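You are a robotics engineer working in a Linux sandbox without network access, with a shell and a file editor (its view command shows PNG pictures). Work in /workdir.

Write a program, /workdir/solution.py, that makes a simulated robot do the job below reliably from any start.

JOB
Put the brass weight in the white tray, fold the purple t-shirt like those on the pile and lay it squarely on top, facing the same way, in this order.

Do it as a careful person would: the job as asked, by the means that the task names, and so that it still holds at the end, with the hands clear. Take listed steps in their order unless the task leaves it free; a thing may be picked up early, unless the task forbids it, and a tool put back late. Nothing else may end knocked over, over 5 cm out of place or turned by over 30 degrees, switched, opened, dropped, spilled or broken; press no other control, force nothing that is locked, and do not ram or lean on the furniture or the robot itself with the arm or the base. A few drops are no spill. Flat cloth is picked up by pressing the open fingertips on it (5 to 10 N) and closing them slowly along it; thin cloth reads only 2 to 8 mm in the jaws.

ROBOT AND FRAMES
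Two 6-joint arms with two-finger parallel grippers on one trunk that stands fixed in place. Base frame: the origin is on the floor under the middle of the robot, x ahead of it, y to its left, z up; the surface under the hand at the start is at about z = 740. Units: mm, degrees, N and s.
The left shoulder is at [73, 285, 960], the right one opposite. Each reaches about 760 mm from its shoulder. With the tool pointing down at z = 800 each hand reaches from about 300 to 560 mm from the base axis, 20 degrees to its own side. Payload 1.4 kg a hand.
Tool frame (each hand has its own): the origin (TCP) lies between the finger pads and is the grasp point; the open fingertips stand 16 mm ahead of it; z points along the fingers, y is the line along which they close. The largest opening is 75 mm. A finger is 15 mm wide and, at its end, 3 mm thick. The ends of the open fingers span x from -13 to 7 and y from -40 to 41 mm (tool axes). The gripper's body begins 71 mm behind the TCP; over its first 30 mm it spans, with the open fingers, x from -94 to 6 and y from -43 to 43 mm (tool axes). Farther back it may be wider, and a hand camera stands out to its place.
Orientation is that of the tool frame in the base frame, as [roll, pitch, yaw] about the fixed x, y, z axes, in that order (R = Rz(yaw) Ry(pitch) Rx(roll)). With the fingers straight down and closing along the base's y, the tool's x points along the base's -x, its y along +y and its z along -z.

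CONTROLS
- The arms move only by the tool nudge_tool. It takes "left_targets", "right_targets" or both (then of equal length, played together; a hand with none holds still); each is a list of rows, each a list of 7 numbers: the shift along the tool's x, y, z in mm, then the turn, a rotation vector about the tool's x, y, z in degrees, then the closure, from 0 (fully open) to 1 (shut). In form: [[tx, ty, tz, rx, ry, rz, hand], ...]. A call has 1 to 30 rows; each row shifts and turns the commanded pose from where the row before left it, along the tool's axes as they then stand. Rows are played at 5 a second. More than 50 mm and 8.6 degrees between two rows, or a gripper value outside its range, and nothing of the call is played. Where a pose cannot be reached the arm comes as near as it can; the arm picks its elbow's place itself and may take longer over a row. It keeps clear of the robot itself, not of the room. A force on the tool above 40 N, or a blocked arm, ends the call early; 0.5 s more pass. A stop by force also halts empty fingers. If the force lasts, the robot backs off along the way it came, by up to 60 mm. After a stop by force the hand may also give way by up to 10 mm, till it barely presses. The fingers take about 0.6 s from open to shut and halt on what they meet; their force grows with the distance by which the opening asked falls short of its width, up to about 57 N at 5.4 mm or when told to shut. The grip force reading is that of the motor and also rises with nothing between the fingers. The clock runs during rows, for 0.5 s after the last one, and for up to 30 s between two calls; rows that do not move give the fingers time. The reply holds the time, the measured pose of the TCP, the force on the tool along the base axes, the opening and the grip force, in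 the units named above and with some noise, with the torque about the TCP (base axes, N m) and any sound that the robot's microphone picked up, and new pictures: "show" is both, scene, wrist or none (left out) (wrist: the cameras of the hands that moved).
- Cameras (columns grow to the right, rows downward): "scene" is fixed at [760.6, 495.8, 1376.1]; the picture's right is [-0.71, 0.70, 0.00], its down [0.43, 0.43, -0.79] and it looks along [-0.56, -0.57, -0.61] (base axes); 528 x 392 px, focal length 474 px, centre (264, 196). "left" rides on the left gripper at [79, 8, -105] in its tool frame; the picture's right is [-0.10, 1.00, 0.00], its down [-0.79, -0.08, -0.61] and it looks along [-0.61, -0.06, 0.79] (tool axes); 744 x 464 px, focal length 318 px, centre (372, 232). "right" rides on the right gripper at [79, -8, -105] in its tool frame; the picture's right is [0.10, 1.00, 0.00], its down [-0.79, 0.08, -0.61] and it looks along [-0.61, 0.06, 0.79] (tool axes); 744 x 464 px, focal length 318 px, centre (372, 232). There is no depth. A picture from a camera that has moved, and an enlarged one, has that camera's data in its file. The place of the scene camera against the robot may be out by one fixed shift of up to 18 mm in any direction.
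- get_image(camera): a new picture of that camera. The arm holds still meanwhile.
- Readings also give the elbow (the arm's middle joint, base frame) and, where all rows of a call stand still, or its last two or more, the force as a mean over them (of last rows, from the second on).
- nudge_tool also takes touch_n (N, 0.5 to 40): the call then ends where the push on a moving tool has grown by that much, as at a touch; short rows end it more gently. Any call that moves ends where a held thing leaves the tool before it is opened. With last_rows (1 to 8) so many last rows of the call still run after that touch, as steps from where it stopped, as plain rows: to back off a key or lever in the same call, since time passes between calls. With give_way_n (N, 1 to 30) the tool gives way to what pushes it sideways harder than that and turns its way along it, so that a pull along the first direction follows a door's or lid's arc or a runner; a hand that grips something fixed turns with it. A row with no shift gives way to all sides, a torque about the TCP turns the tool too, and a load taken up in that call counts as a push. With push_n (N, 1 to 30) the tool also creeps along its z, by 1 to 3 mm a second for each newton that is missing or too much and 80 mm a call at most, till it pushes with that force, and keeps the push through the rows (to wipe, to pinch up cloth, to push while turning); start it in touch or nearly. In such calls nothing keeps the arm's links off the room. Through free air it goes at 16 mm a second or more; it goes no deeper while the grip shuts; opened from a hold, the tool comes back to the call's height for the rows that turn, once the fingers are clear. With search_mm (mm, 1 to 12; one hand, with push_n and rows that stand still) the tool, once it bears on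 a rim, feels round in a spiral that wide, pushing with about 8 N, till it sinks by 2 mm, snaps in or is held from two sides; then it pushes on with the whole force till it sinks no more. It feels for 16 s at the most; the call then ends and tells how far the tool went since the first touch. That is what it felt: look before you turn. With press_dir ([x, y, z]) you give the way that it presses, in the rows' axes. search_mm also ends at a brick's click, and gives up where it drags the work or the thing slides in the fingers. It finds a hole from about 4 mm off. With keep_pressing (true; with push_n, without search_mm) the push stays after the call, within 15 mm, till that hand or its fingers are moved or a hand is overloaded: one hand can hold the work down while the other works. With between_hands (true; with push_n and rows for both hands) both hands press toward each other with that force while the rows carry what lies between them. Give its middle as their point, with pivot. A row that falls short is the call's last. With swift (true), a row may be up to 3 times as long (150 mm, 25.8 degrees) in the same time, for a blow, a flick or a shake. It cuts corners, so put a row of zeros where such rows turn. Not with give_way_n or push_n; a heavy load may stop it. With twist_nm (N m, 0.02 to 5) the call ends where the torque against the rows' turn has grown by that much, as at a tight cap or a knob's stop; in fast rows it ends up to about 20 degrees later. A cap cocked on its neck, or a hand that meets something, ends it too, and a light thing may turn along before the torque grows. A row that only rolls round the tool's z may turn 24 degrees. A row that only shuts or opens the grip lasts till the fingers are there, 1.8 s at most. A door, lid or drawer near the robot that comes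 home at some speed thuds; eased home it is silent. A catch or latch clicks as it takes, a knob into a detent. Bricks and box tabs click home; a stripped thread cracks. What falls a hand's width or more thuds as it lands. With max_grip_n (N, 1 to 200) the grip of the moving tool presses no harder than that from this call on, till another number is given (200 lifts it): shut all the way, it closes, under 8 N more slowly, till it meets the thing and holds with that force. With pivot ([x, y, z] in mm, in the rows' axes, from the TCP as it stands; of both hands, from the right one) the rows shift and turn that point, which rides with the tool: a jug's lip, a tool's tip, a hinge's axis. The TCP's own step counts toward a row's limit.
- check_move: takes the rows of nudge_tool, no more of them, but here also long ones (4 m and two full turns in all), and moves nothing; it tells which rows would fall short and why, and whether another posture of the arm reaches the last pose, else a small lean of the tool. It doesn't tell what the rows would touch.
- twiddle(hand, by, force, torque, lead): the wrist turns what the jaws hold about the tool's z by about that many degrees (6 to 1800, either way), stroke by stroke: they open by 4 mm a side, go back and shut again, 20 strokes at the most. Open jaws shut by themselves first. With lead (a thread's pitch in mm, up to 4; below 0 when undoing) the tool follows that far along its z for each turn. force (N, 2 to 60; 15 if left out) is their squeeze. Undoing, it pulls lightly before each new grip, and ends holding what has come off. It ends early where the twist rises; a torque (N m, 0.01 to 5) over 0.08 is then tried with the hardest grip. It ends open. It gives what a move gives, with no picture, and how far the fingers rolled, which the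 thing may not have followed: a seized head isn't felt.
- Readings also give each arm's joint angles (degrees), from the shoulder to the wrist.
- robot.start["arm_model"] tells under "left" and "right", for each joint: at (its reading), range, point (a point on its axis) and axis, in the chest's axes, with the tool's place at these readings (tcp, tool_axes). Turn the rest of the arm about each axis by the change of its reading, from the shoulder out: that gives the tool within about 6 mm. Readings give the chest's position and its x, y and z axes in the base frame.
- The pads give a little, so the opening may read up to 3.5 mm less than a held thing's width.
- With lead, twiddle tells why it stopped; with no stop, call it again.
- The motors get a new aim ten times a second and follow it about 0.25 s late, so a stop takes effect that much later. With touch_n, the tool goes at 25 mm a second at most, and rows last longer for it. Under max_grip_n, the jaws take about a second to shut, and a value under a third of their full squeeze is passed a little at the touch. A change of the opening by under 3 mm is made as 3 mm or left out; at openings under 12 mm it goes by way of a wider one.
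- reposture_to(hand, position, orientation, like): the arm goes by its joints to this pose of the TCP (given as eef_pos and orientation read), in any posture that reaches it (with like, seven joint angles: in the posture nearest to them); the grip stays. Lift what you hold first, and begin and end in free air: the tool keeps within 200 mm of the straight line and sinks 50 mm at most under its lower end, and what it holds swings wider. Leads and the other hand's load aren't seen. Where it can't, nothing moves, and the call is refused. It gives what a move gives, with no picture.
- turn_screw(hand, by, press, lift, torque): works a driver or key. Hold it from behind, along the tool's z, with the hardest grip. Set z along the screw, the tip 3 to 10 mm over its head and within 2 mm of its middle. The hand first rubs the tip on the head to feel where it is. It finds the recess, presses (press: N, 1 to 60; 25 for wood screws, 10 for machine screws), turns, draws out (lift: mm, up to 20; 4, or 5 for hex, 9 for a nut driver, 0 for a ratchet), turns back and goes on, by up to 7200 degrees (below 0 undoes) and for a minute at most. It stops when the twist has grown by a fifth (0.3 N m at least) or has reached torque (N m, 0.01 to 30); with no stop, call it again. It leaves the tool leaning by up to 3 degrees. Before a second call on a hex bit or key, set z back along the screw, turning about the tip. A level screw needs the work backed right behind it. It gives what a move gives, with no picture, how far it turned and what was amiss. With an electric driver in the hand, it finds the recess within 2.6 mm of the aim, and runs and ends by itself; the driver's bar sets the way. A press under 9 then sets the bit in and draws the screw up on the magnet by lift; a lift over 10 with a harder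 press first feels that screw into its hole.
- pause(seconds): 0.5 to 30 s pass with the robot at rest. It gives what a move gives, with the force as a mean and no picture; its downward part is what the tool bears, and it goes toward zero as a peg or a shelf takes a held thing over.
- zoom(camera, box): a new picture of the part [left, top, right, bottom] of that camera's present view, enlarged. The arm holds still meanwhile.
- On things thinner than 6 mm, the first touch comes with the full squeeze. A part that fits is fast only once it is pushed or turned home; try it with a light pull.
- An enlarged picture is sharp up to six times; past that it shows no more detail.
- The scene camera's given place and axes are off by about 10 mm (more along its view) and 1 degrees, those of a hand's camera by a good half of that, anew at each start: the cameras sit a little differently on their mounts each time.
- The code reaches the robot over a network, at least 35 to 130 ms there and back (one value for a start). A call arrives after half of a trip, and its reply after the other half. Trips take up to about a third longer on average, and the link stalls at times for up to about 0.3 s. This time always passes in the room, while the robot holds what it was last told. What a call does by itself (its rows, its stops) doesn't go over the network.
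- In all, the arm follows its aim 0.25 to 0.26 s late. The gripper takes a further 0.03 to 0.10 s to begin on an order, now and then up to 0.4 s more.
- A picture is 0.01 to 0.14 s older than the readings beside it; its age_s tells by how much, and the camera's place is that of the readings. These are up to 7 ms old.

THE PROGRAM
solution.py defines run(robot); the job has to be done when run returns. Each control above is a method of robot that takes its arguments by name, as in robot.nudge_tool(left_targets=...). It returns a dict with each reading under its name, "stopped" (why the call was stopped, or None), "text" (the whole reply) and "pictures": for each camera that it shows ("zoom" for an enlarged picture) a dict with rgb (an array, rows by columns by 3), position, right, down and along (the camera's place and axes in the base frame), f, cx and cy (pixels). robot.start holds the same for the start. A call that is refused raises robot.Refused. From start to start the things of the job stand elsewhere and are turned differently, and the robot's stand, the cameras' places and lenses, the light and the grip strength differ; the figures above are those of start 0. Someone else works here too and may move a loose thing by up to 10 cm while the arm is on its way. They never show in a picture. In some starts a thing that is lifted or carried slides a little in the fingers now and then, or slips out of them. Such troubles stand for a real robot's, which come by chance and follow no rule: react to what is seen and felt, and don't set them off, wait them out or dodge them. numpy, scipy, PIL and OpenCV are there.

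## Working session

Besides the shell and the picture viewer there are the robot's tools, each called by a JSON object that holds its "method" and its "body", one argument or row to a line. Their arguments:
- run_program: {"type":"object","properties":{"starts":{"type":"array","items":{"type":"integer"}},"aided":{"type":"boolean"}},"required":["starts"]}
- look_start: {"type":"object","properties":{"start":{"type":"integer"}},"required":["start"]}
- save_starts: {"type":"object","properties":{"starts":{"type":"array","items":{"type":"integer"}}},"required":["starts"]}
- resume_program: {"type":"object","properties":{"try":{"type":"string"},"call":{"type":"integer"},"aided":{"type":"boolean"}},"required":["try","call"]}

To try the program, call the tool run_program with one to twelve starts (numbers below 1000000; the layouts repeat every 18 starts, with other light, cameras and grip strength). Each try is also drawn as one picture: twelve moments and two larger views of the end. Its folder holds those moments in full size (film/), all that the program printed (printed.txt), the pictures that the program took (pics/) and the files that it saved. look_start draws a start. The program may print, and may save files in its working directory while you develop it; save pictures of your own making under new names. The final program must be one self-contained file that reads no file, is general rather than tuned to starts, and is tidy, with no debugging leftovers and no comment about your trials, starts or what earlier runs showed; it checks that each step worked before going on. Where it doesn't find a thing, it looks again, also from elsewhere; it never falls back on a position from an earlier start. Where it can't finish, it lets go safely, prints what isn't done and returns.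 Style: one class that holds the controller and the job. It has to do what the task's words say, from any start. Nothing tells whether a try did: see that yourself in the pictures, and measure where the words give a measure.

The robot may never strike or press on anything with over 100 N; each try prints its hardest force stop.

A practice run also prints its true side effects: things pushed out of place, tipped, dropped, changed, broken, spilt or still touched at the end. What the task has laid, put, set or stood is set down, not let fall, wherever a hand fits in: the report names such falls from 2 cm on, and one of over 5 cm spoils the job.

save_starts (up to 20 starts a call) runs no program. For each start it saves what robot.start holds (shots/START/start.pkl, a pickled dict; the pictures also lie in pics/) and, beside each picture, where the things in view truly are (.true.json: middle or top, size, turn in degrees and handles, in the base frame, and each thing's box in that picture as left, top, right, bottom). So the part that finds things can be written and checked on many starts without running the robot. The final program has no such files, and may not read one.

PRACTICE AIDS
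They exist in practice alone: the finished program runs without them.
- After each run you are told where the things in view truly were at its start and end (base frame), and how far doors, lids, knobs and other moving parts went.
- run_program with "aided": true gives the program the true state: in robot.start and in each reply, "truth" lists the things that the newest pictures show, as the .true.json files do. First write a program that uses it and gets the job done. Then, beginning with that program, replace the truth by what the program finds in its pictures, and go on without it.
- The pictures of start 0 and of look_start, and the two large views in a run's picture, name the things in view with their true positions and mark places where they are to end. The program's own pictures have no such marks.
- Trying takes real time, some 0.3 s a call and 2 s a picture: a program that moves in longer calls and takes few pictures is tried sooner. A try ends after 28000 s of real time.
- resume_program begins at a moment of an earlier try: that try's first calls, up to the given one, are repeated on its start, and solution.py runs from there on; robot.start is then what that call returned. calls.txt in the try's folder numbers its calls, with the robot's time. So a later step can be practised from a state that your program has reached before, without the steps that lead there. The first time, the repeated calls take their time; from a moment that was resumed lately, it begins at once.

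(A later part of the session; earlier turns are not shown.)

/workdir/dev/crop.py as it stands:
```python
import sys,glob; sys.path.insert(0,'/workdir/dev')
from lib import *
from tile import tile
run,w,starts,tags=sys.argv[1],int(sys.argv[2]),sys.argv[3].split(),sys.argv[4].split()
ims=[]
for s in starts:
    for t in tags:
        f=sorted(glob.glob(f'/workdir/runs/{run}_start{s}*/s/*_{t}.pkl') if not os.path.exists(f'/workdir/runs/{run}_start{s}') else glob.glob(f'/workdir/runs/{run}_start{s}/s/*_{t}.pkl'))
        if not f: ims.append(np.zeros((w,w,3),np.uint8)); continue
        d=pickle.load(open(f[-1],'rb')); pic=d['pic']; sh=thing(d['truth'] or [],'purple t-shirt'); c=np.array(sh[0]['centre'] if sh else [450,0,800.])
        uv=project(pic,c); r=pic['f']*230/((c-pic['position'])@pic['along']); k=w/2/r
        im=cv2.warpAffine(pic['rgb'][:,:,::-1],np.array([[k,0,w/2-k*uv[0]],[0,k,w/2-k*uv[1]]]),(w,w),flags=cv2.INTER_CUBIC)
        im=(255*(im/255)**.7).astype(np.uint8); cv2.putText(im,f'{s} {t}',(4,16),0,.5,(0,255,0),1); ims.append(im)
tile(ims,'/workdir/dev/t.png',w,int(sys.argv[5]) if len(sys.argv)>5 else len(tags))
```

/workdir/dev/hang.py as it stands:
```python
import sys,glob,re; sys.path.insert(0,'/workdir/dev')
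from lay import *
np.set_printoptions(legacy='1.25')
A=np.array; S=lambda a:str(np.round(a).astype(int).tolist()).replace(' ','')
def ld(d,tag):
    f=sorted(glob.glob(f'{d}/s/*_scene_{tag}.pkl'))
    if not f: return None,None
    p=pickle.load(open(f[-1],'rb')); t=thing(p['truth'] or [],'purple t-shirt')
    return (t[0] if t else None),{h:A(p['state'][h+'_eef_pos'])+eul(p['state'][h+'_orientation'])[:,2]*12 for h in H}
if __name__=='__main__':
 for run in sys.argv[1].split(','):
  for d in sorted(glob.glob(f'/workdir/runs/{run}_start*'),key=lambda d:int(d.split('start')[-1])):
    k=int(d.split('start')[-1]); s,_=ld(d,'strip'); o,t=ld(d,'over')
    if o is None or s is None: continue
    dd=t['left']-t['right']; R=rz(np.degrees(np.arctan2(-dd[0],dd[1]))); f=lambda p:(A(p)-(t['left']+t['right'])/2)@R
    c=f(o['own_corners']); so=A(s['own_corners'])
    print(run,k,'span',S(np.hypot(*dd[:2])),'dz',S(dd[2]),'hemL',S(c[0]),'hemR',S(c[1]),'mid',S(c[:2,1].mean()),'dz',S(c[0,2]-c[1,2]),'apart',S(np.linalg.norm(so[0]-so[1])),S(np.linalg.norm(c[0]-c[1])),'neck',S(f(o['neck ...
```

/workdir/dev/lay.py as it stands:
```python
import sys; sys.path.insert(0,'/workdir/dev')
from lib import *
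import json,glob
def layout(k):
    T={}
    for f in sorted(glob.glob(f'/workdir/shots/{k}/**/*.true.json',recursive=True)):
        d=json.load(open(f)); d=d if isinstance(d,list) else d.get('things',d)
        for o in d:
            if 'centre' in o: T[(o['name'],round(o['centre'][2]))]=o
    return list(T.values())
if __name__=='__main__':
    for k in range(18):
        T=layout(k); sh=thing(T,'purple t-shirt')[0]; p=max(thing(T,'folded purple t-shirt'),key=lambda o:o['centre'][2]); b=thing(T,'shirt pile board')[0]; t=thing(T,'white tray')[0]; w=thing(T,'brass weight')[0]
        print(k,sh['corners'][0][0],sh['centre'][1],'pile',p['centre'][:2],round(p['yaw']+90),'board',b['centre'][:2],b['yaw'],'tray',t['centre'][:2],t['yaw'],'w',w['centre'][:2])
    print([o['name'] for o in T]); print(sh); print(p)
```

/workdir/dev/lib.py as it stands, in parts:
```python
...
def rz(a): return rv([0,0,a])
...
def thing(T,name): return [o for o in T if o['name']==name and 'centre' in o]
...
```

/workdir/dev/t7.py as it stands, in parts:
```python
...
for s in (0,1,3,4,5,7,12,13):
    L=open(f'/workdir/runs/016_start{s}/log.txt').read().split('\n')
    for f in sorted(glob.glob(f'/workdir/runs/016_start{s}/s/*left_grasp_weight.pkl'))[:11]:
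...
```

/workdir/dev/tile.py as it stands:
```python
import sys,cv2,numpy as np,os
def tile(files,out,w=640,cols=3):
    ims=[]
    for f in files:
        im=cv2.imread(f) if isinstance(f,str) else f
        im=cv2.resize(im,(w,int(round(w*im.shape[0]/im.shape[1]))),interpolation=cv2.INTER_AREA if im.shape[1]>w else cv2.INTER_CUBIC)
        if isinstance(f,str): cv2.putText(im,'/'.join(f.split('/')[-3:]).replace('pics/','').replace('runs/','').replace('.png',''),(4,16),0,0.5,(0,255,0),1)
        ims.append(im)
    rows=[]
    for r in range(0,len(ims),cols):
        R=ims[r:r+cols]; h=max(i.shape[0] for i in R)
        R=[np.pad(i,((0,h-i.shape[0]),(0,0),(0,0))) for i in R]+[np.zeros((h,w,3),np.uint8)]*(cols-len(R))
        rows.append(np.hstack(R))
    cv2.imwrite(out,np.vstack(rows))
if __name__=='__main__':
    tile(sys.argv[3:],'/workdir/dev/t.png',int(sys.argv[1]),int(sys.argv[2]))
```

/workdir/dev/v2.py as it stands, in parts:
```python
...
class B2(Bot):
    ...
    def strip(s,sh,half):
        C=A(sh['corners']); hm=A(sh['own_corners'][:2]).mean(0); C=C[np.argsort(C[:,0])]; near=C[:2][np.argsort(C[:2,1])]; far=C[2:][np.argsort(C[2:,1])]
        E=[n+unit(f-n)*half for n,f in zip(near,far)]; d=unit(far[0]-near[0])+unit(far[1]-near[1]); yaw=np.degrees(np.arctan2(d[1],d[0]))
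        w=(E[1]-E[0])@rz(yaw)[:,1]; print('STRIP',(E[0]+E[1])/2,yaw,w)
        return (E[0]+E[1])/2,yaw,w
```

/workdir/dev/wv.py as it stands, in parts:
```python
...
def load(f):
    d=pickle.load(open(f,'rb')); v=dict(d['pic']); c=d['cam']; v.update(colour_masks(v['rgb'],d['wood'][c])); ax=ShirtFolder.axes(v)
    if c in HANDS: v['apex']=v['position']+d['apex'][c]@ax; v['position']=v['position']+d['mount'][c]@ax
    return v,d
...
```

{"method": "run_program", "body": {
  "starts": [1,7,8,12,13,17,1009,1015,1016,1002,1003,1007],
  "aided": true
}}

```text
start 1: the program ran to its end; ended at 103 s after 74 calls; force stops 0; side effects: none; picture: runs/018_start1/film.png
truly, at the start (base frame, mm): brass weight middle [311.0, -43.0, 757.0], turned 118.0 degrees; white tray top [374.0, 333.0, 752.0], turned 102.0 degrees; purple t-shirt middle [429.0, -255.0, 742.0], its own corners (two of the hem, then the upper outer ends) [[198.0, -88.0, 742.0], [198.0, -421.0, 742.0], [544.0, -507.0, 743.0], [544.0, -3.0, 743.0]], the middle of its top edge [632.0, -255.0, 742.0], 100% lying open; folded purple t-shirt middle [403.0, 163.0, 779.0], turned -77.0 degrees; folded purple t-shirt middle [414.0, 176.0, 758.0], turned -80.0 degrees; shirt pile board middle [389.0, 216.0, 744.0], turned -78.0 degrees; white tray middle [374.0, 333.0, 759.0], turned -78.0 degrees
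truly, at the end (base frame, mm): brass weight middle [376.0, 336.0, 769.0], turned 176.0 degrees; white tray top [374.0, 333.0, 752.0], turned 102.0 degrees; purple t-shirt middle [386.0, 174.0, 802.0], its own corners (two of the hem, then the upper outer ends) [[459.0, 219.0, 794.0], [459.0, 142.0, 799.0], [439.0, 185.0, 795.0], [471.0, 151.0, 799.0]], the middle of its top edge [509.0, 189.0, 791.0], 31% lying open; folded purple t-shirt middle [403.0, 163.0, 779.0], turned -77.0 degrees; folded purple t-shirt middle [414.0, 176.0, 758.0], turned -80.0 degrees; shirt pile board middle [389.0, 216.0, 744.0], turned -78.0 degrees; white tray middle [374.0, 333.0, 759.0], turned -78.0 degrees

start 7: the program ran to its end; ended at 102 s after 74 calls; force stops 0; side effects: none; picture: runs/018_start7/film.png
truly, at the start (base frame, mm): brass weight middle [277.0, -24.0, 757.0], turned 107.0 degrees; white tray top [347.0, 320.0, 752.0], turned 90.0 degrees; purple t-shirt middle [429.0, -255.0, 742.0], its own corners (two of the hem, then the upper outer ends) [[198.0, -88.0, 742.0], [198.0, -421.0, 742.0], [544.0, -507.0, 743.0], [544.0, -3.0, 743.0]], the middle of its top edge [632.0, -255.0, 742.0], 100% lying open; folded purple t-shirt middle [344.0, 147.0, 779.0], turned -88.0 degrees; folded purple t-shirt middle [354.0, 152.0, 758.0], turned -91.0 degrees; shirt pile board middle [340.0, 202.0, 744.0], turned -90.0 degrees; white tray middle [347.0, 320.0, 759.0], turned -90.0 degrees
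truly, at the end (base frame, mm): brass weight middle [354.0, 322.0, 769.0], turned 171.0 degrees; white tray top [347.0, 320.0, 752.0], turned 90.0 degrees; purple t-shirt middle [331.0, 161.0, 803.0], its own corners (two of the hem, then the upper outer ends) [[427.0, 207.0, 796.0], [436.0, 101.0, 800.0], [376.0, 150.0, 795.0], [409.0, 134.0, 804.0]], the middle of its top edge [444.0, 156.0, 793.0], 28% lying open; folded purple t-shirt middle [344.0, 147.0, 779.0], turned -88.0 degrees; folded purple t-shirt middle [354.0, 152.0, 758.0], turned -91.0 degrees; shirt pile board middle [340.0, 202.0, 744.0], turned -90.0 degrees; white tray middle [347.0, 320.0, 759.0], turned -90.0 degrees

start 8: the program ran to its end; ended at 107 s after 84 calls; force stops 0; side effects: none; picture: runs/018_start8/film.png
truly, at the start (base frame, mm): brass weight middle [363.0, -15.0, 757.0], turned 79.0 degrees; white tray top [461.0, 329.0, 752.0], turned 83.0 degrees; purple t-shirt middle [479.0, -255.0, 742.0], its own corners (two of the hem, then the upper outer ends) [[248.0, -88.0, 742.0], [248.0, -421.0, 742.0], [594.0, -507.0, 743.0], [594.0, -3.0, 743.0]], the middle of its top edge [682.0, -255.0, 742.0], 100% lying open; folded purple t-shirt middle [435.0, 159.0, 779.0], turned -96.0 degrees; folded purple t-shirt middle [445.0, 156.0, 758.0], turned -98.0 degrees; shirt pile board middle [439.0, 213.0, 744.0], turned -97.0 degrees; white tray middle [461.0, 329.0, 759.0], turned -97.0 degrees
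truly, at the end (base frame, mm): brass weight middle [466.0, 336.0, 769.0], turned 135.0 degrees; white tray top [461.0, 329.0, 752.0], turned 83.0 degrees; purple t-shirt middle [414.0, 161.0, 803.0], its own corners (two of the hem, then the upper outer ends) [[493.0, 167.0, 794.0], [515.0, 118.0, 800.0], [477.0, 187.0, 807.0], [470.0, 83.0, 802.0]], the middle of its top edge [524.0, 135.0, 800.0], 28% lying open; folded purple t-shirt middle [435.0, 159.0, 779.0], turned -96.0 degrees; folded purple t-shirt middle [445.0, 156.0, 758.0], turned -98.0 degrees; shirt pile board middle [439.0, 213.0, 744.0], turned -97.0 degrees; white tray middle [461.0, 329.0, 759.0], turned -97.0 degrees

start 12: the program ran to its end; ended at 114 s after 76 calls; force stops 0; side effects: none; picture: runs/018_start12/film.png
truly, at the start (base frame, mm): brass weight middle [353.0, -55.0, 757.0], turned 84.0 degrees; white tray top [479.0, 350.0, 752.0], turned 102.0 degrees; purple t-shirt middle [529.0, -255.0, 742.0], its own corners (two of the hem, then the upper outer ends) [[298.0, -88.0, 742.0], [298.0, -421.0, 742.0], [644.0, -507.0, 743.0], [644.0, -3.0, 743.0]], the middle of its top edge [732.0, -255.0, 742.0], 100% lying open; folded purple t-shirt middle [509.0, 180.0, 779.0], turned -77.0 degrees; folded purple t-shirt middle [519.0, 192.0, 758.0], turned -80.0 degrees; shirt pile board middle [495.0, 233.0, 744.0], turned -78.0 degrees; white tray middle [479.0, 350.0, 759.0], turned -78.0 degrees
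truly, at the end (base frame, mm): brass weight middle [488.0, 346.0, 769.0], turned 139.0 degrees; white tray top [479.0, 350.0, 752.0], turned 102.0 degrees; purple t-shirt middle [493.0, 185.0, 802.0], its own corners (two of the hem, then the upper outer ends) [[586.0, 271.0, 796.0], [605.0, 156.0, 797.0], [568.0, 203.0, 796.0], [566.0, 179.0, 802.0]], the middle of its top edge [585.0, 231.0, 798.0], 29% lying open; folded purple t-shirt middle [509.0, 180.0, 779.0], turned -77.0 degrees; folded purple t-shirt middle [520.0, 192.0, 758.0], turned -80.0 degrees; shirt pile board middle [495.0, 233.0, 744.0], turned -78.0 degrees; white tray middle [479.0, 350.0, 759.0], turned -78.0 degrees

start 13: the program ran to its end; ended at 118 s after 82 calls; force stops 0; side effects: none; picture: runs/018_start13/film.png
truly, at the start (base frame, mm): brass weight middle [324.0, -23.0, 757.0], turned 72.0 degrees; white tray top [469.0, 348.0, 752.0], turned 84.0 degrees; purple t-shirt middle [529.0, -255.0, 742.0], its own corners (two of the hem, then the upper outer ends) [[298.0, -88.0, 742.0], [298.0, -421.0, 742.0], [644.0, -507.0, 743.0], [644.0, -3.0, 743.0]], the middle of its top edge [732.0, -255.0, 742.0], 100% lying open; folded purple t-shirt middle [445.0, 177.0, 779.0], turned -95.0 degrees; folded purple t-shirt middle [455.0, 175.0, 758.0], turned -98.0 degrees; shirt pile board middle [448.0, 231.0, 744.0], turned -96.0 degrees; white tray middle [469.0, 348.0, 759.0], turned -96.0 degrees
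truly, at the end (base frame, mm): brass weight middle [473.0, 346.0, 769.0], turned 136.0 degrees; white tray top [469.0, 348.0, 752.0], turned 84.0 degrees; purple t-shirt middle [437.0, 183.0, 803.0], its own corners (two of the hem, then the upper outer ends) [[534.0, 255.0, 798.0], [538.0, 137.0, 796.0], [499.0, 204.0, 797.0], [511.0, 145.0, 808.0]], the middle of its top edge [539.0, 175.0, 793.0], 29% lying open; folded purple t-shirt middle [445.0, 177.0, 779.0], turned -95.0 degrees; folded purple t-shirt middle [455.0, 175.0, 758.0], turned -98.0 degrees; shirt pile board middle [448.0, 231.0, 744.0], turned -96.0 degrees; white tray middle [469.0, 348.0, 759.0], turned -96.0 degrees

start 17: the program ran to its end; ended at 108 s after 76 calls; force stops 0; side effects: none; picture: runs/018_start17/film.png
truly, at the start (base frame, mm): brass weight middle [349.0, -38.0, 757.0], turned 117.0 degrees; white tray top [416.0, 316.0, 752.0], turned 80.0 degrees; purple t-shirt middle [479.0, -255.0, 742.0], its own corners (two of the hem, then the upper outer ends) [[248.0, -88.0, 742.0], [248.0, -421.0, 742.0], [594.0, -507.0, 743.0], [594.0, -2.0, 743.0]], the middle of its top edge [682.0, -255.0, 742.0], 100% lying open; folded purple t-shirt middle [379.0, 147.0, 779.0], turned -99.0 degrees; folded purple t-shirt middle [389.0, 144.0, 758.0], turned -102.0 degrees; shirt pile board middle [386.0, 201.0, 744.0], turned -100.0 degrees; white tray middle [416.0, 316.0, 759.0], turned -100.0 degrees
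truly, at the end (base frame, mm): brass weight middle [433.0, 311.0, 769.0], turned 167.0 degrees; white tray top [416.0, 316.0, 752.0], turned 80.0 degrees; purple t-shirt middle [369.0, 143.0, 801.0], its own corners (two of the hem, then the upper outer ends) [[470.0, 168.0, 795.0], [460.0, 95.0, 797.0], [447.0, 179.0, 800.0], [439.0, 111.0, 804.0]], the middle of its top edge [475.0, 133.0, 793.0], 28% lying open; folded purple t-shirt middle [379.0, 147.0, 779.0], turned -99.0 degrees; folded purple t-shirt middle [389.0, 144.0, 758.0], turned -102.0 degrees; shirt pile board middle [386.0, 201.0, 744.0], turned -100.0 degrees; white tray middle [416.0, 316.0, 759.0], turned -100.0 degrees

start 1009: the program ran to its end; ended at 112 s after 82 calls; force stops 0; side effects: none; picture: runs/018_start1009/film.png
truly, at the start (base frame, mm): brass weight middle [311.0, -43.0, 757.0], turned 118.0 degrees; white tray top [374.0, 333.0, 752.0], turned 102.0 degrees; purple t-shirt middle [429.0, -255.0, 742.0], its own corners (two of the hem, then the upper outer ends) [[198.0, -88.0, 742.0], [198.0, -421.0, 742.0], [544.0, -507.0, 743.0], [544.0, -3.0, 743.0]], the middle of its top edge [632.0, -255.0, 742.0], 100% lying open; folded purple t-shirt middle [403.0, 163.0, 779.0], turned -77.0 degrees; folded purple t-shirt middle [414.0, 176.0, 758.0], turned -80.0 degrees; shirt pile board middle [389.0, 216.0, 744.0], turned -78.0 degrees; white tray middle [374.0, 333.0, 759.0], turned -78.0 degrees
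truly, at the end (base frame, mm): brass weight middle [379.0, 337.0, 769.0], turned 178.0 degrees; white tray top [374.0, 333.0, 752.0], turned 102.0 degrees; purple t-shirt middle [386.0, 173.0, 800.0], its own corners (two of the hem, then the upper outer ends) [[470.0, 232.0, 796.0], [498.0, 141.0, 796.0], [433.0, 215.0, 797.0], [449.0, 155.0, 805.0]], the middle of its top edge [496.0, 185.0, 791.0], 29% lying open; folded purple t-shirt middle [403.0, 163.0, 779.0], turned -77.0 degrees; folded purple t-shirt middle [414.0, 176.0, 758.0], turned -80.0 degrees; shirt pile board middle [389.0, 216.0, 744.0], turned -78.0 degrees; white tray middle [374.0, 333.0, 759.0], turned -78.0 degrees

start 1015: the program ran to its end; ended at 94 s after 77 calls; force stops 0; side effects: none; picture: runs/018_start1015/film.png
truly, at the start (base frame, mm): brass weight middle [277.0, -24.0, 757.0], turned 107.0 degrees; white tray top [347.0, 320.0, 752.0], turned 90.0 degrees; purple t-shirt middle [429.0, -255.0, 742.0], its own corners (two of the hem, then the upper outer ends) [[198.0, -88.0, 742.0], [198.0, -421.0, 742.0], [544.0, -507.0, 743.0], [544.0, -2.0, 743.0]], the middle of its top edge [632.0, -255.0, 742.0], 100% lying open; folded purple t-shirt middle [344.0, 148.0, 779.0], turned -88.0 degrees; folded purple t-shirt middle [354.0, 152.0, 758.0], turned -91.0 degrees; shirt pile board middle [340.0, 202.0, 744.0], turned -90.0 degrees; white tray middle [347.0, 320.0, 759.0], turned -90.0 degrees
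truly, at the end (base frame, mm): brass weight middle [350.0, 324.0, 769.0], turned 168.0 degrees; white tray top [347.0, 320.0, 752.0], turned 90.0 degrees; purple t-shirt middle [337.0, 159.0, 802.0], its own corners (two of the hem, then the upper outer ends) [[423.0, 174.0, 802.0], [444.0, 74.0, 802.0], [398.0, 127.0, 795.0], [402.0, 125.0, 803.0]], the middle of its top edge [445.0, 184.0, 791.0], 30% lying open; folded purple t-shirt middle [344.0, 147.0, 779.0], turned -88.0 degrees; folded purple t-shirt middle [354.0, 152.0, 758.0], turned -91.0 degrees; shirt pile board middle [340.0, 202.0, 744.0], turned -90.0 degrees; white tray middle [347.0, 320.0, 759.0], turned -90.0 degrees

start 1016: the program ran to its end; ended at 110 s after 76 calls; force stops 0; side effects: none; picture: runs/018_start1016/film.png
truly, at the start (base frame, mm): brass weight middle [363.0, -15.0, 757.0], turned 79.0 degrees; white tray top [461.0, 330.0, 752.0], turned 83.0 degrees; purple t-shirt middle [479.0, -255.0, 742.0], its own corners (two of the hem, then the upper outer ends) [[248.0, -88.0, 742.0], [248.0, -421.0, 742.0], [594.0, -507.0, 743.0], [594.0, -2.0, 743.0]], the middle of its top edge [682.0, -255.0, 742.0], 100% lying open; folded purple t-shirt middle [435.0, 159.0, 779.0], turned -96.0 degrees; folded purple t-shirt middle [445.0, 156.0, 758.0], turned -98.0 degrees; shirt pile board middle [438.0, 213.0, 744.0], turned -97.0 degrees; white tray middle [461.0, 330.0, 759.0], turned -97.0 degrees
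truly, at the end (base frame, mm): brass weight middle [482.0, 332.0, 769.0], turned 129.0 degrees; white tray top [461.0, 330.0, 752.0], turned 83.0 degrees; purple t-shirt middle [431.0, 171.0, 802.0], its own corners (two of the hem, then the upper outer ends) [[531.0, 234.0, 800.0], [516.0, 115.0, 796.0], [480.0, 209.0, 802.0], [524.0, 150.0, 794.0]], the middle of its top edge [543.0, 146.0, 791.0], 29% lying open; folded purple t-shirt middle [435.0, 159.0, 779.0], turned -96.0 degrees; folded purple t-shirt middle [445.0, 156.0, 758.0], turned -98.0 degrees; shirt pile board middle [438.0, 213.0, 744.0], turned -97.0 degrees; white tray middle [461.0, 330.0, 759.0], turned -97.0 degrees

start 1002: the program ran to its end; ended at 110 s after 87 calls; force stops 0; side effects: none; picture: runs/018_start1002/film.png
truly, at the start (base frame, mm): brass weight middle [353.0, -55.0, 757.0], turned 84.0 degrees; white tray top [479.0, 350.0, 752.0], turned 102.0 degrees; purple t-shirt middle [529.0, -255.0, 742.0], its own corners (two of the hem, then the upper outer ends) [[298.0, -88.0, 742.0], [298.0, -421.0, 742.0], [644.0, -507.0, 743.0], [644.0, -2.0, 743.0]], the middle of its top edge [732.0, -255.0, 742.0], 100% lying open; folded purple t-shirt middle [509.0, 180.0, 779.0], turned -77.0 degrees; folded purple t-shirt middle [519.0, 192.0, 758.0], turned -80.0 degrees; shirt pile board middle [495.0, 233.0, 744.0], turned -78.0 degrees; white tray middle [479.0, 350.0, 759.0], turned -78.0 degrees
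truly, at the end (base frame, mm): brass weight middle [482.0, 347.0, 769.0], turned 138.0 degrees; white tray top [479.0, 350.0, 752.0], turned 102.0 degrees; purple t-shirt middle [508.0, 182.0, 804.0], its own corners (two of the hem, then the upper outer ends) [[563.0, 148.0, 798.0], [551.0, 182.0, 805.0], [619.0, 178.0, 790.0], [570.0, 210.0, 805.0]], the middle of its top edge [625.0, 265.0, 787.0], 33% lying open; folded purple t-shirt middle [506.0, 180.0, 779.0], turned -77.0 degrees; folded purple t-shirt middle [517.0, 192.0, 758.0], turned -80.0 degrees; shirt pile board middle [495.0, 233.0, 744.0], turned -78.0 degrees; white tray middle [479.0, 350.0, 759.0], turned -78.0 degrees

start 1003: the program ran to its end; ended at 94 s after 78 calls; force stops 0; side effects: none; picture: runs/018_start1003/film.png
truly, at the start (base frame, mm): brass weight middle [324.0, -23.0, 757.0], turned 72.0 degrees; white tray top [469.0, 348.0, 752.0], turned 84.0 degrees; purple t-shirt middle [529.0, -255.0, 742.0], its own corners (two of the hem, then the upper outer ends) [[298.0, -88.0, 742.0], [298.0, -421.0, 742.0], [644.0, -507.0, 743.0], [644.0, -3.0, 743.0]], the middle of its top edge [732.0, -255.0, 742.0], 100% lying open; folded purple t-shirt middle [445.0, 177.0, 779.0], turned -95.0 degrees; folded purple t-shirt middle [455.0, 175.0, 758.0], turned -98.0 degrees; shirt pile board middle [448.0, 231.0, 744.0], turned -96.0 degrees; white tray middle [469.0, 348.0, 759.0], turned -96.0 degrees
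truly, at the end (base frame, mm): brass weight middle [476.0, 349.0, 769.0], turned 130.0 degrees; white tray top [469.0, 348.0, 752.0], turned 84.0 degrees; purple t-shirt middle [443.0, 190.0, 800.0], its own corners (two of the hem, then the upper outer ends) [[548.0, 265.0, 796.0], [540.0, 132.0, 803.0], [513.0, 189.0, 795.0], [512.0, 179.0, 799.0]], the middle of its top edge [549.0, 213.0, 796.0], 30% lying open; folded purple t-shirt middle [445.0, 177.0, 779.0], turned -95.0 degrees; folded purple t-shirt middle [455.0, 175.0, 758.0], turned -98.0 degrees; shirt pile board middle [448.0, 231.0, 744.0], turned -96.0 degrees; white tray middle [469.0, 348.0, 759.0], turned -96.0 degrees

start 1007: the program ran to its end; ended at 157 s after 136 calls; force stops 0; side effects: none; picture: runs/018_start1007/film.png
truly, at the start (base frame, mm): brass weight middle [349.0, -38.0, 757.0], turned 117.0 degrees; white tray top [416.0, 315.0, 752.0], turned 80.0 degrees; purple t-shirt middle [479.0, -255.0, 742.0], its own corners (two of the hem, then the upper outer ends) [[248.0, -88.0, 742.0], [248.0, -421.0, 742.0], [594.0, -507.0, 743.0], [594.0, -3.0, 743.0]], the middle of its top edge [682.0, -255.0, 742.0], 100% lying open; folded purple t-shirt middle [379.0, 147.0, 779.0], turned -99.0 degrees; folded purple t-shirt middle [389.0, 144.0, 758.0], turned -102.0 degrees; shirt pile board middle [386.0, 201.0, 744.0], turned -100.0 degrees; white tray middle [416.0, 315.0, 759.0], turned -100.0 degrees
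truly, at the end (base frame, mm): brass weight middle [434.0, 308.0, 769.0], turned 26.0 degrees; white tray top [416.0, 315.0, 752.0], turned 80.0 degrees; purple t-shirt middle [375.0, 150.0, 803.0], its own corners (two of the hem, then the upper outer ends) [[470.0, 197.0, 800.0], [478.0, 101.0, 799.0], [433.0, 185.0, 806.0], [455.0, 120.0, 810.0]], the middle of its top edge [477.0, 102.0, 803.0], 29% lying open; folded purple t-shirt middle [379.0, 147.0, 779.0], turned -99.0 degrees; folded purple t-shirt middle [389.0, 144.0, 758.0], turned -102.0 degrees; shirt pile board middle [386.0, 201.0, 744.0], turned -100.0 degrees; white tray middle [416.0, 315.0, 759.0], turned -100.0 degrees
```

```bash
cd /workdir; cat > dev/ev.py <<'E'
import sys,glob,re; sys.path.insert(0,'/workdir/dev')
from hang import *
def quad(C):
    C=A(C,float); C=C[np.argsort(C[:,0])]; return np.r_[C[:2][np.argsort(-C[:2,1])],C[2:][np.argsort(-C[2:,1])]]  # nearL nearR farL farR
mode=sys.argv[2] if len(sys.argv)>2 else 'sdhe'
for run in sys.argv[1].split(','):
  for d in sorted(glob.glob(f'/workdir/runs/{run}_start*'),key=lambda d:int(d.split('start')[-1])):
    k=int(d.split('start')[-1]); txt=open(d+'/log.txt').read(); print(run,k,f'L{k%18}',txt.split('\n')[0][:100].replace("'",'').replace(' ',''), 'EXC '+txt.strip().split('\n')[-1] if 'EXC' in txt else '',re.findall('ENDED.{5,50}',txt) or '','thud'*('thud' in txt))
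    pile=max(thing(layout(k%18),'folded purple t-shirt'),key=lambda o:o['centre'][2])
    fs=glob.glob(d+'/s/*_end.pkl')
    if fs: pile=max(thing(pickle.load(open(fs[-1],'rb'))['truth'] or [],'folded purple t-shirt')+[pile],key=lambda o:o['centre'][2]+3*(o is not pile))
    s,_=ld(d,'strip')
    if s and 's' in mode:
        Q=quad(s['corners']); dd=Q[2]+Q[3]-Q[0]-Q[1]; yaw=np.degrees(np.arctan2(dd[1],dd[0])); f=lambda p:((A(p)-s['neck'])@rz(yaw))[...,:2]
        print(f"  strip yaw {yaw:.0f} len {-f(Q)[:2,0].mean():.0f} hem {S(f(Q)[:2,1])} sh {S(f(Q)[2:,1])} own {S(f(s['own_corners'])[:2,1])} top {s['top_z']:.0f}",end='')
    (p,t0),(c,t1)=ld(d,'pressed'),ld(d,'closed')
    if p and c and 'd' in mode:
        print(f"  drag neck {S((A(c['neck'])-p['neck'])[:2])} hem {S((A(c['own_corners'])-p['own_corners'])[:2,:2])} hands {S([t1[h][0]-t0[h][0] for h in H])}",end='')
    h=re.findall(r'NOTE half (\w) (\S+) (\S+)',txt); print('  ',*[[a+'/'+b for x,a,b in h if x==c][-1] for c in 'LR' if h],'n',len(h),'w',*[' '.join(re.findall(r'w=(\S+)',l))+';' for l in re.findall(r'\npinch .*g=[1-9].*',txt)])
    o,t=ld(d,'over')
    if o and 'h' in mode:
        dd=t['left']-t['right']; R=rz(np.degrees(np.arctan2(-dd[0],dd[1]))); f=lambda p:(A(p)-(t['left']+t['right'])/2)@R; c=f(o['own_corners'])
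        print('  hang span',S(np.hypot(*dd[:2])),'dz',S(dd[2]),'hem',S(c[:2,1:]),'neck',S(f(o['neck'])),end='')
    s,_=ld(d,'end')
    if s and 'e' in mode:
        f=lambda p:((A(p)-pile['centre'])@rz(pile['yaw']+90))[...,:2]; Q=quad(f(s['corners']))
        print(f"  END near {S(Q[:2])} far {S(Q[2:])} W {S(Q[0,1]-Q[1,1])}>{S(Q[2,1]-Q[3,1])} neck {S(f(s['neck']))} hem {S(f(s['own_corners'])[:2])} top {s['top_z']:.0f} open {s['lies_open']}")
E
python dev/ev.py 018;  python dev/crop.py 018 330 "1 7 8 12 13 17 1009 1015 1016 1002 1003 1007" "end check_pile" 6
```

```text
018 1 L1 {roll:20}   
  strip yaw 6 len 419 hem [96,-88] sh [86,-78] own [15,-52] top 774  drag neck [-10,-1] hem [[27,9],[31,5]] hands [3,3]   5.2/32.0 2.0/26.0 n 5 w 2.8; 2.5; 6.2 6.2;
  hang span 126 dz 2 hem [[31,-188],[-30,-186]] neck [37,-12,-202]  END near [[-110,102],[-116,-82]] far [[106,108],[81,-81]] W 184>189 neck [109,1] hem [[67,42],[50,-33]] top 826 open 0.31
018 7 L7 {roll:20}   
  strip yaw 5 len 418 hem [92,-87] sh [87,-81] own [23,-43] top 764  drag neck [-9,-17] hem [[31,6],[32,2]] hands [3,5]   0.0/30.0 4.9/30.0 n 5 w 2.9; 3.1; 4.7 5.1;
  hang span 132 dz -8 hem [[33,-201],[-52,-198]] neck [30,-21,-197]  END near [[-109,99],[-109,-77]] far [[91,113],[89,-84]] W 176>197 neck [100,6] hem [[85,57],[90,-49]] top 824 open 0.28
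018 8 L8 {roll:20}  ['ENDED stopped in row 6 (left hand): the held thing left'] 
  strip yaw -2 len 416 hem [65,-86] sh [68,-89] own [-14,-27] top 775  drag neck [-22,-6] hem [[35,0],[33,0]] hands [5,4]   5.4/29.0 7.7/23.0 n 6 w 2.7; 1.9; 7.5 6.8;
  hang span 93 dz -1 hem [[16,-188],[-9,-197]] neck [30,-25,-189]  END near [[-110,84],[-117,-67]] far [[88,83],[67,-112]] W 150>194 neck [91,-15] hem [[57,14],[84,-32]] top 825 open 0.28
018 12 L12 {depth:20}   
  strip yaw -1 len 423 hem [71,-71] sh [80,-79] own [-9,5] top 768  drag neck [-15,0] hem [[36,2],[32,-3]] hands [8,10]   9.7/31.0 6.0/23.0 n 7 w 2.9; 4.7; 7.7 6.1;
  hang span 117 dz 4 hem [[46,-214],[-27,-192]] neck [30,25,-181]  END near [[-116,83],[-111,-81]] far [[81,112],[73,-101]] W 164>213 neck [86,33] hem [[95,71],[88,-45]] top 825 open 0.29
018 13 L13 {depth:20}   
  strip yaw -1 len 423 hem [73,-74] sh [88,-88] own [-8,-14] top 768  drag neck [-14,-10] hem [[41,-2],[37,-9]] hands [11,9]   7.9/23.0 1.1/30.0 n 9 w 2.8; 2.8; 8.0 7.2;
  hang span 114 dz 2 hem [[68,-202],[-23,-210]] neck [33,-14,-194]  END near [[-114,67],[-97,-87]] far [[64,122],[93,-93]] W 154>215 neck [94,6] hem [[82,85],[96,-32]] top 822 open 0.29
018 17 L17 {depth:20}   
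  strip yaw -0 len 406 hem [82,-83] sh [85,-86] own [15,-31] top 768  drag neck [-19,-12] hem [[33,14],[28,5]] hands [5,6]   0.9/19.0 8.0/29.0 n 7 w 2.7; 2.7; 7.6 7.6;
  hang span 106 dz -1 hem [[28,-206],[-25,-195]] neck [35,-10,-200]  END near [[-118,61],[-105,-91]] far [[74,105],[91,-106]] W 152>211 neck [97,1] hem [[87,35],[88,-39]] top 823 open 0.28
018 1002 L12 {op2:46,depth:20,creep:1}   
  strip yaw -3 len 426 hem [58,-63] sh [89,-93] own [-32,26] top 784  drag neck [0,-1] hem [[20,-22],[6,-14]] hands [0,15]   2.5/29.0 None/30.0 n 10 w 1.8; 4.2; 4.6 4.2; 3.4;
  hang span 109 dz 3 hem [[-69,-157],[-13,-152]] neck [37,46,-241]  END near [[-105,77],[-106,-86]] far [[101,101],[111,-101]] W 163>201 neck [135,56] hem [[48,-44],[44,-8]] top 833 open 0.33
018 1003 L13 {op2:46,depth:20,creep:1}   
  strip yaw 1 len 414 hem [93,-81] sh [88,-76] own [23,-22] top 770  drag neck [-1,1] hem [[34,2],[29,-8]] hands [17,15]   4.1/33.0 -0.1/26.0 n 6 w 3.1; 3.1; 7.0 5.9;
  hang span 122 dz 2 hem [[80,-218],[-24,-208]] neck [33,28,-202]  END near [[-113,82],[-94,-94]] far [[62,139],[99,-84]] W 176>223 neck [100,45] hem [[95,97],[99,-37]] top 827 open 0.3
018 1007 L17 {op2:46,depth:20,creep:1}  ['ENDED stopped in row 12 (left hand): the held thing lef', 'ENDED short []'] 
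  strip yaw 0 len 400 hem [84,-86] sh [83,-85] own [16,-54] top 771  drag neck [-2,-2] hem [[5,-3],[20,-11]] hands [0,17]   25.4/25.0 5.9/30.0 n 18 w 2.7; 2.7; 6.5 3.5; 3.0; 4.9;
  hang span 98 dz 7 hem [[58,-203],[-21,-220]] neck [31,-37,-195]  END near [[-108,74],[-104,-74]] far [[87,98],[92,-108]] W 148>206 neck [104,-29] hem [[82,64],[105,-30]] top 827 open 0.29
018 1009 L1 {op2:46,depth:20,roll:20}   
  strip yaw 4 len 419 hem [90,-93] sh [87,-90] own [16,-45] top 765  drag neck [-2,3] hem [[8,9],[0,0]] hands [4,0]   5.0/29.0 4.8/24.0 n 6 w 2.9; 3.1; 2.9 7.2; 6.8;
  hang span 115 dz -6 hem [[40,-201],[-39,-208]] neck [37,-16,-198]  END near [[-108,102],[-119,-62]] far [[88,111],[79,-98]] W 164>209 neck [96,1] hem [[81,52],[88,-43]] top 824 open 0.29
018 1015 L7 {op2:46,depth:20,roll:20}   
  strip yaw 4 len 416 hem [91,-86] sh [86,-81] own [11,-60] top 774  drag neck [-9,-4] hem [[14,3],[18,0]] hands [1,8]   5.7/32.0 3.9/31.0 n 6 w 3.0; 3.0; 4.8 5.2;
  hang span 130 dz 1 hem [[17,-194],[-67,-215]] neck [4,28,-201]  END near [[-108,95],[-100,-79]] far [[86,127],[93,-87]] W 173>214 neck [102,33] hem [[80,24],[97,-76]] top 826 open 0.3
018 1016 L8 {op2:46,depth:20,roll:20}   
  strip yaw -1 len 409 hem [81,-94] sh [77,-90] own [14,-37] top 766  drag neck [-1,-3] hem [[26,7],[18,-1]] hands [8,7]   3.5/28.0 3.0/23.0 n 6 w 2.9; 2.5; 7.7 3.6;
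  hang span 97 dz -6 hem [[64,-212],[-28,-200]] neck [48,-32,-200]  END near [[-98,86],[-108,-76]] far [[81,124],[101,-91]] W 162>215 neck [109,-2] hem [[88,85],[85,-35]] top 825 open 0.29
```

View /workdir/dev/t.png

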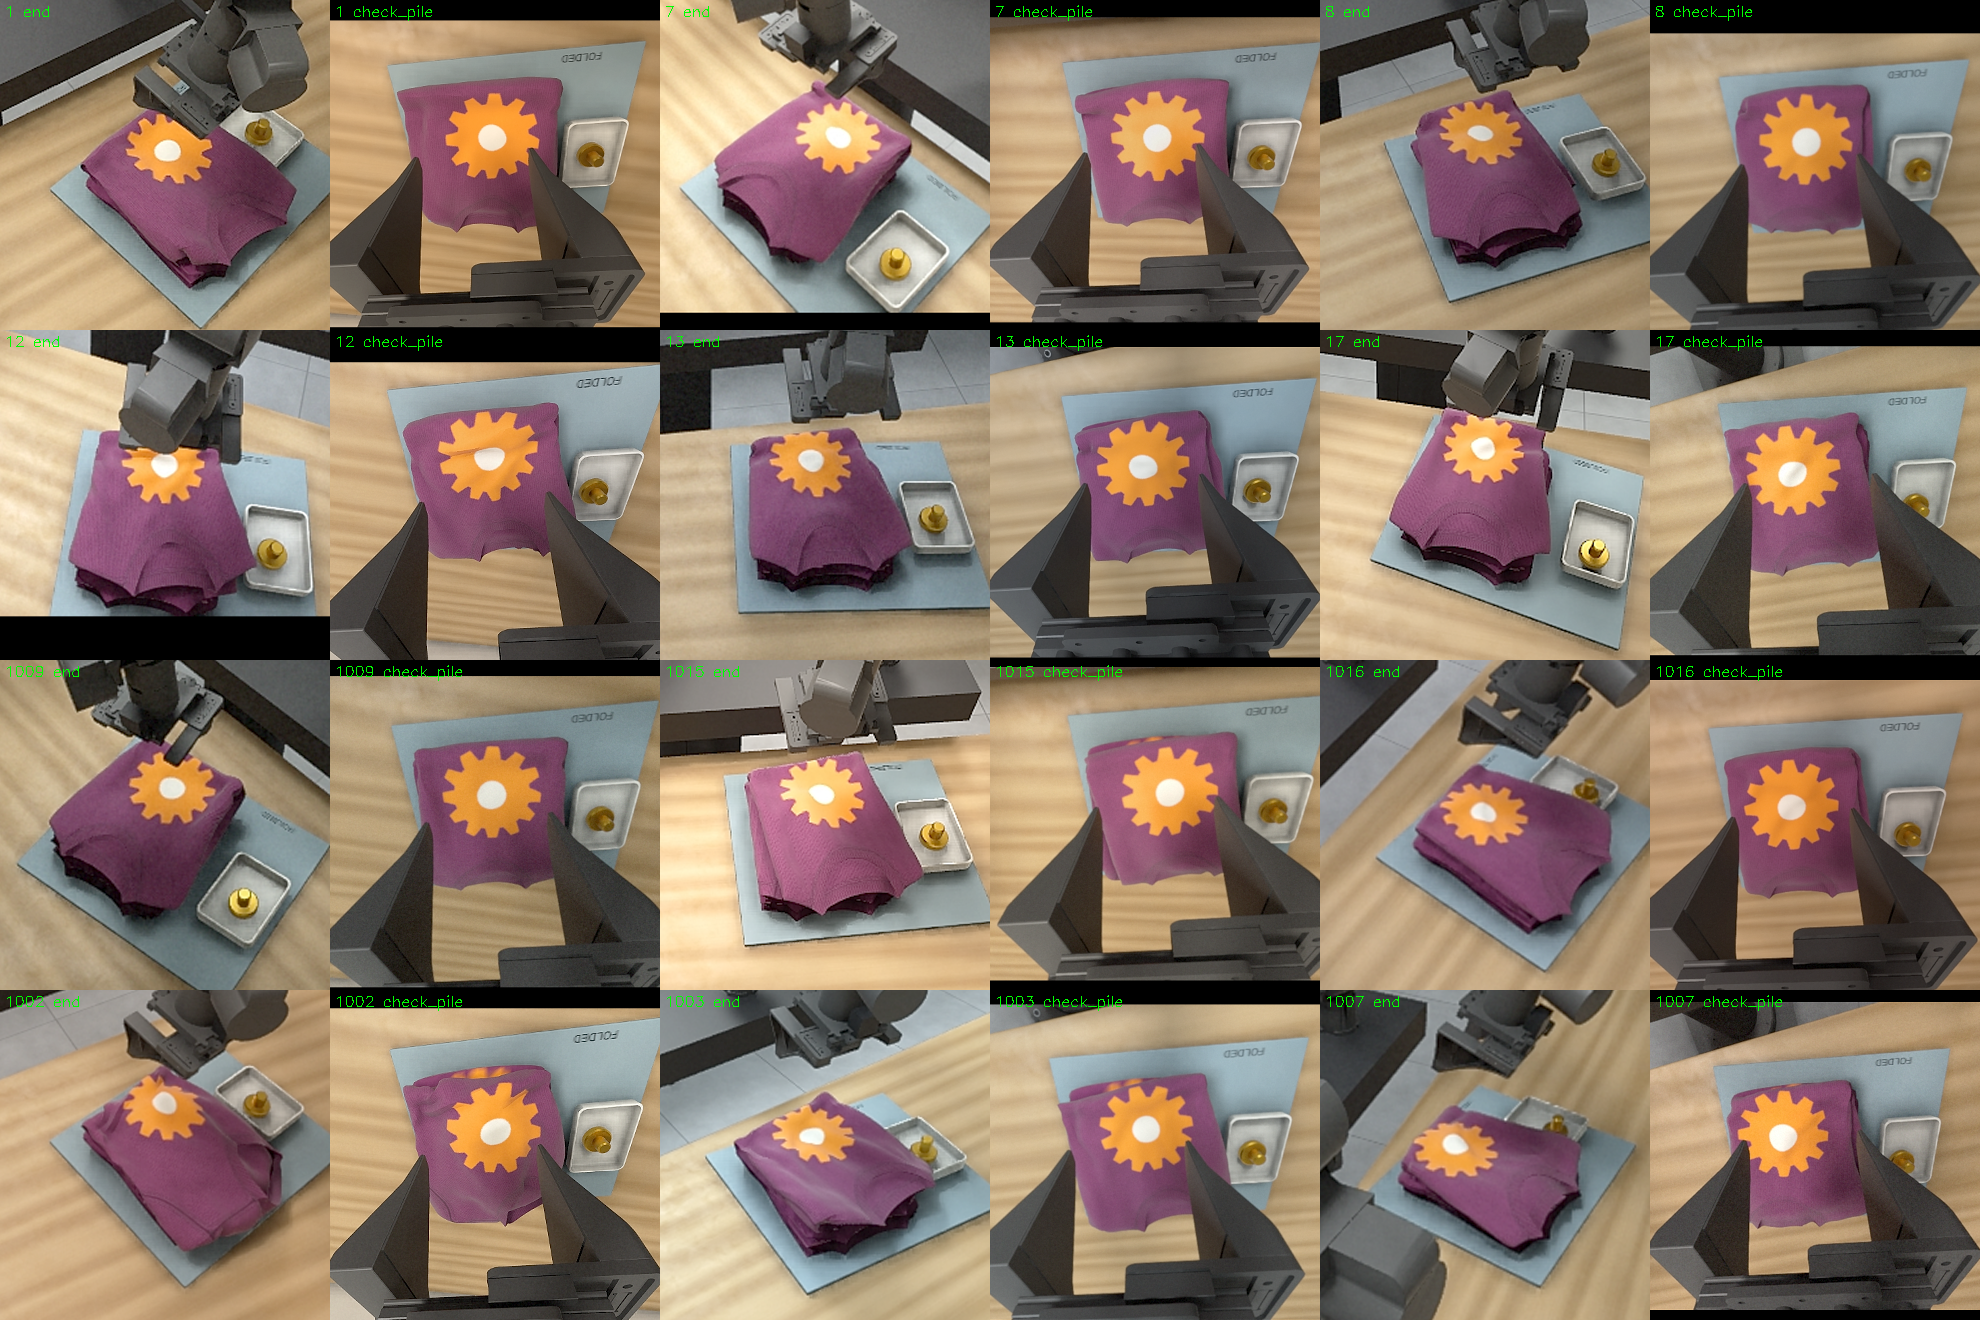

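```bash
cd /workdir; cat > dev/wt.py <<'E'
import sys,glob; sys.path.insert(0,'/workdir/dev')
from lib import *
from tile import tile
run,w,starts,tags=sys.argv[1],int(sys.argv[2]),sys.argv[3].split(),sys.argv[4].split()
ims=[]
for s in starts:
    for t in tags:
        t,_,i=t.partition('#')
        f=sorted(glob.glob(f'/workdir/runs/{run}_start{s}/s/*_{t}.png')); im=cv2.imread(f[int(i or -1)]) if f else np.zeros((464,744,3),np.uint8)
        im=cv2.resize(im,(744,464)); cv2.putText(im,f'{s} {t}',(4,26),0,.9,(0,255,0),2); ims.append(im)
tile(ims,'/workdir/dev/t.png',w,int(sys.argv[5]) if len(sys.argv)>5 else len(tags))
E
python dev/wt.py 018 380 "1 7 13 1003" "left_closedW right_closedW scene_over left_overW right_overW"
```

```text
(no output)
```

View /workdir/dev/t.png

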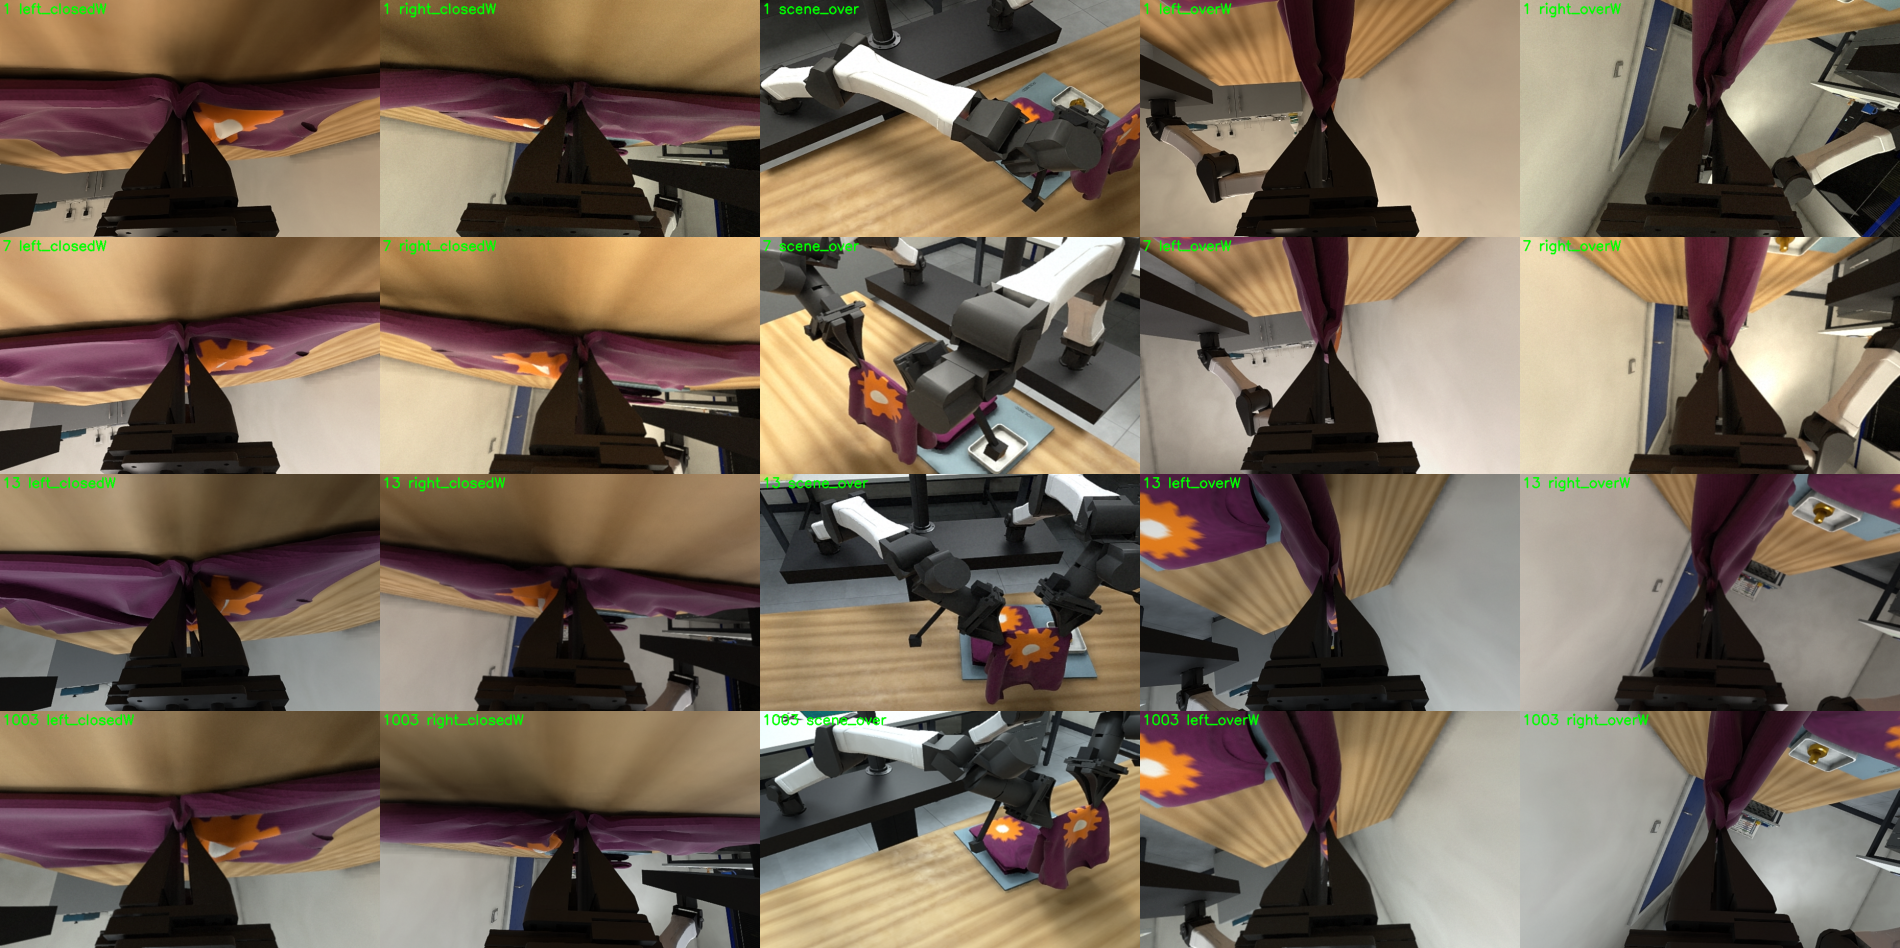

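```bash
cd /workdir; for s in 1 7 8 12 13 17 1002 1003 1007 1009 1015 1016; do echo -n "$s: "; grep -h "NOTE hem\|NOTE shoulder\|NOTE edges" runs/018_start$s/log.txt | sed 's/NOTE //; s/(array.*//' | tr '\n' ' '; echo; done; python dev/wt.py 018 470 "1 7 8 12 13 17 1002 1003" "right_measure_strip" 4
```

```text
1: hem 26.0 hem 26.0 shoulder [407.5  93.5]  shoulder [410.3  91.5]  edges [  88.2   87.4  -86.  -114.6] 
7: hem 33.0 hem 24.0 shoulder [421.6  90.8]  shoulder [412.1  90.6]  edges [ 89.1  85.3 -90.4 -90.6] 
8: hem 23.0 hem 25.0 shoulder [409.7  88.1]  shoulder [417.   88.3]  edges [ 85.7  82.5 -73.4 -93.6] 
12: hem 24.0 hem 26.0 shoulder [424.1  85.8]  shoulder [415.6  89.6]  edges [  85.2   89.6  -63.7 -108.3] 
13: hem 32.0 hem 26.0 shoulder [423.3  85.5]  shoulder [416.9  89.7]  shoulder [415.2  90.9]  edges [ 84.4  86.8 -78.2 -94.2] 
17: hem 24.0 hem 25.0 shoulder [425.5  84.2]  shoulder [414.4  91.4]  edges [ 80.5  95.6 -78.2 -89.9] 
1002: hem 26.0 hem 27.0 shoulder [421.6  86.4]  shoulder [410.5  84.2]  edges [  38.2  122.   -82.8 -109.3] 
1003: hem 33.0 hem 24.0 shoulder [430.3  91.9]  shoulder [420.6  92.7]  shoulder [413.8  89.6]  edges [  86.5   88.6  -82.5 -108.1] 
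1007: hem 24.0 hem 26.0 shoulder [419.4  88.8]  shoulder [413.   91.2]  edges [ 84.3  92.9 -67.9 -93.2] 
1009: hem 29.0 hem 26.0 shoulder [414.   91.5]  shoulder [409.   89.7]  edges [ 87.4  88.3 -87.1 -89.1] 
1015: hem 29.0 hem 26.0 shoulder [414.8  92.1]  shoulder [410.1  93.6]  shoulder [411.6  92.9]  edges [ 87.   88.6 -85.7 -93.3] 
1016: hem 24.0 hem 26.0 shoulder [406.4  93.5]  shoulder [422.5  88.6]  shoulder [415.6  86. ]  edges [ 84.5  84.4 -78.9 -92.1] 
```

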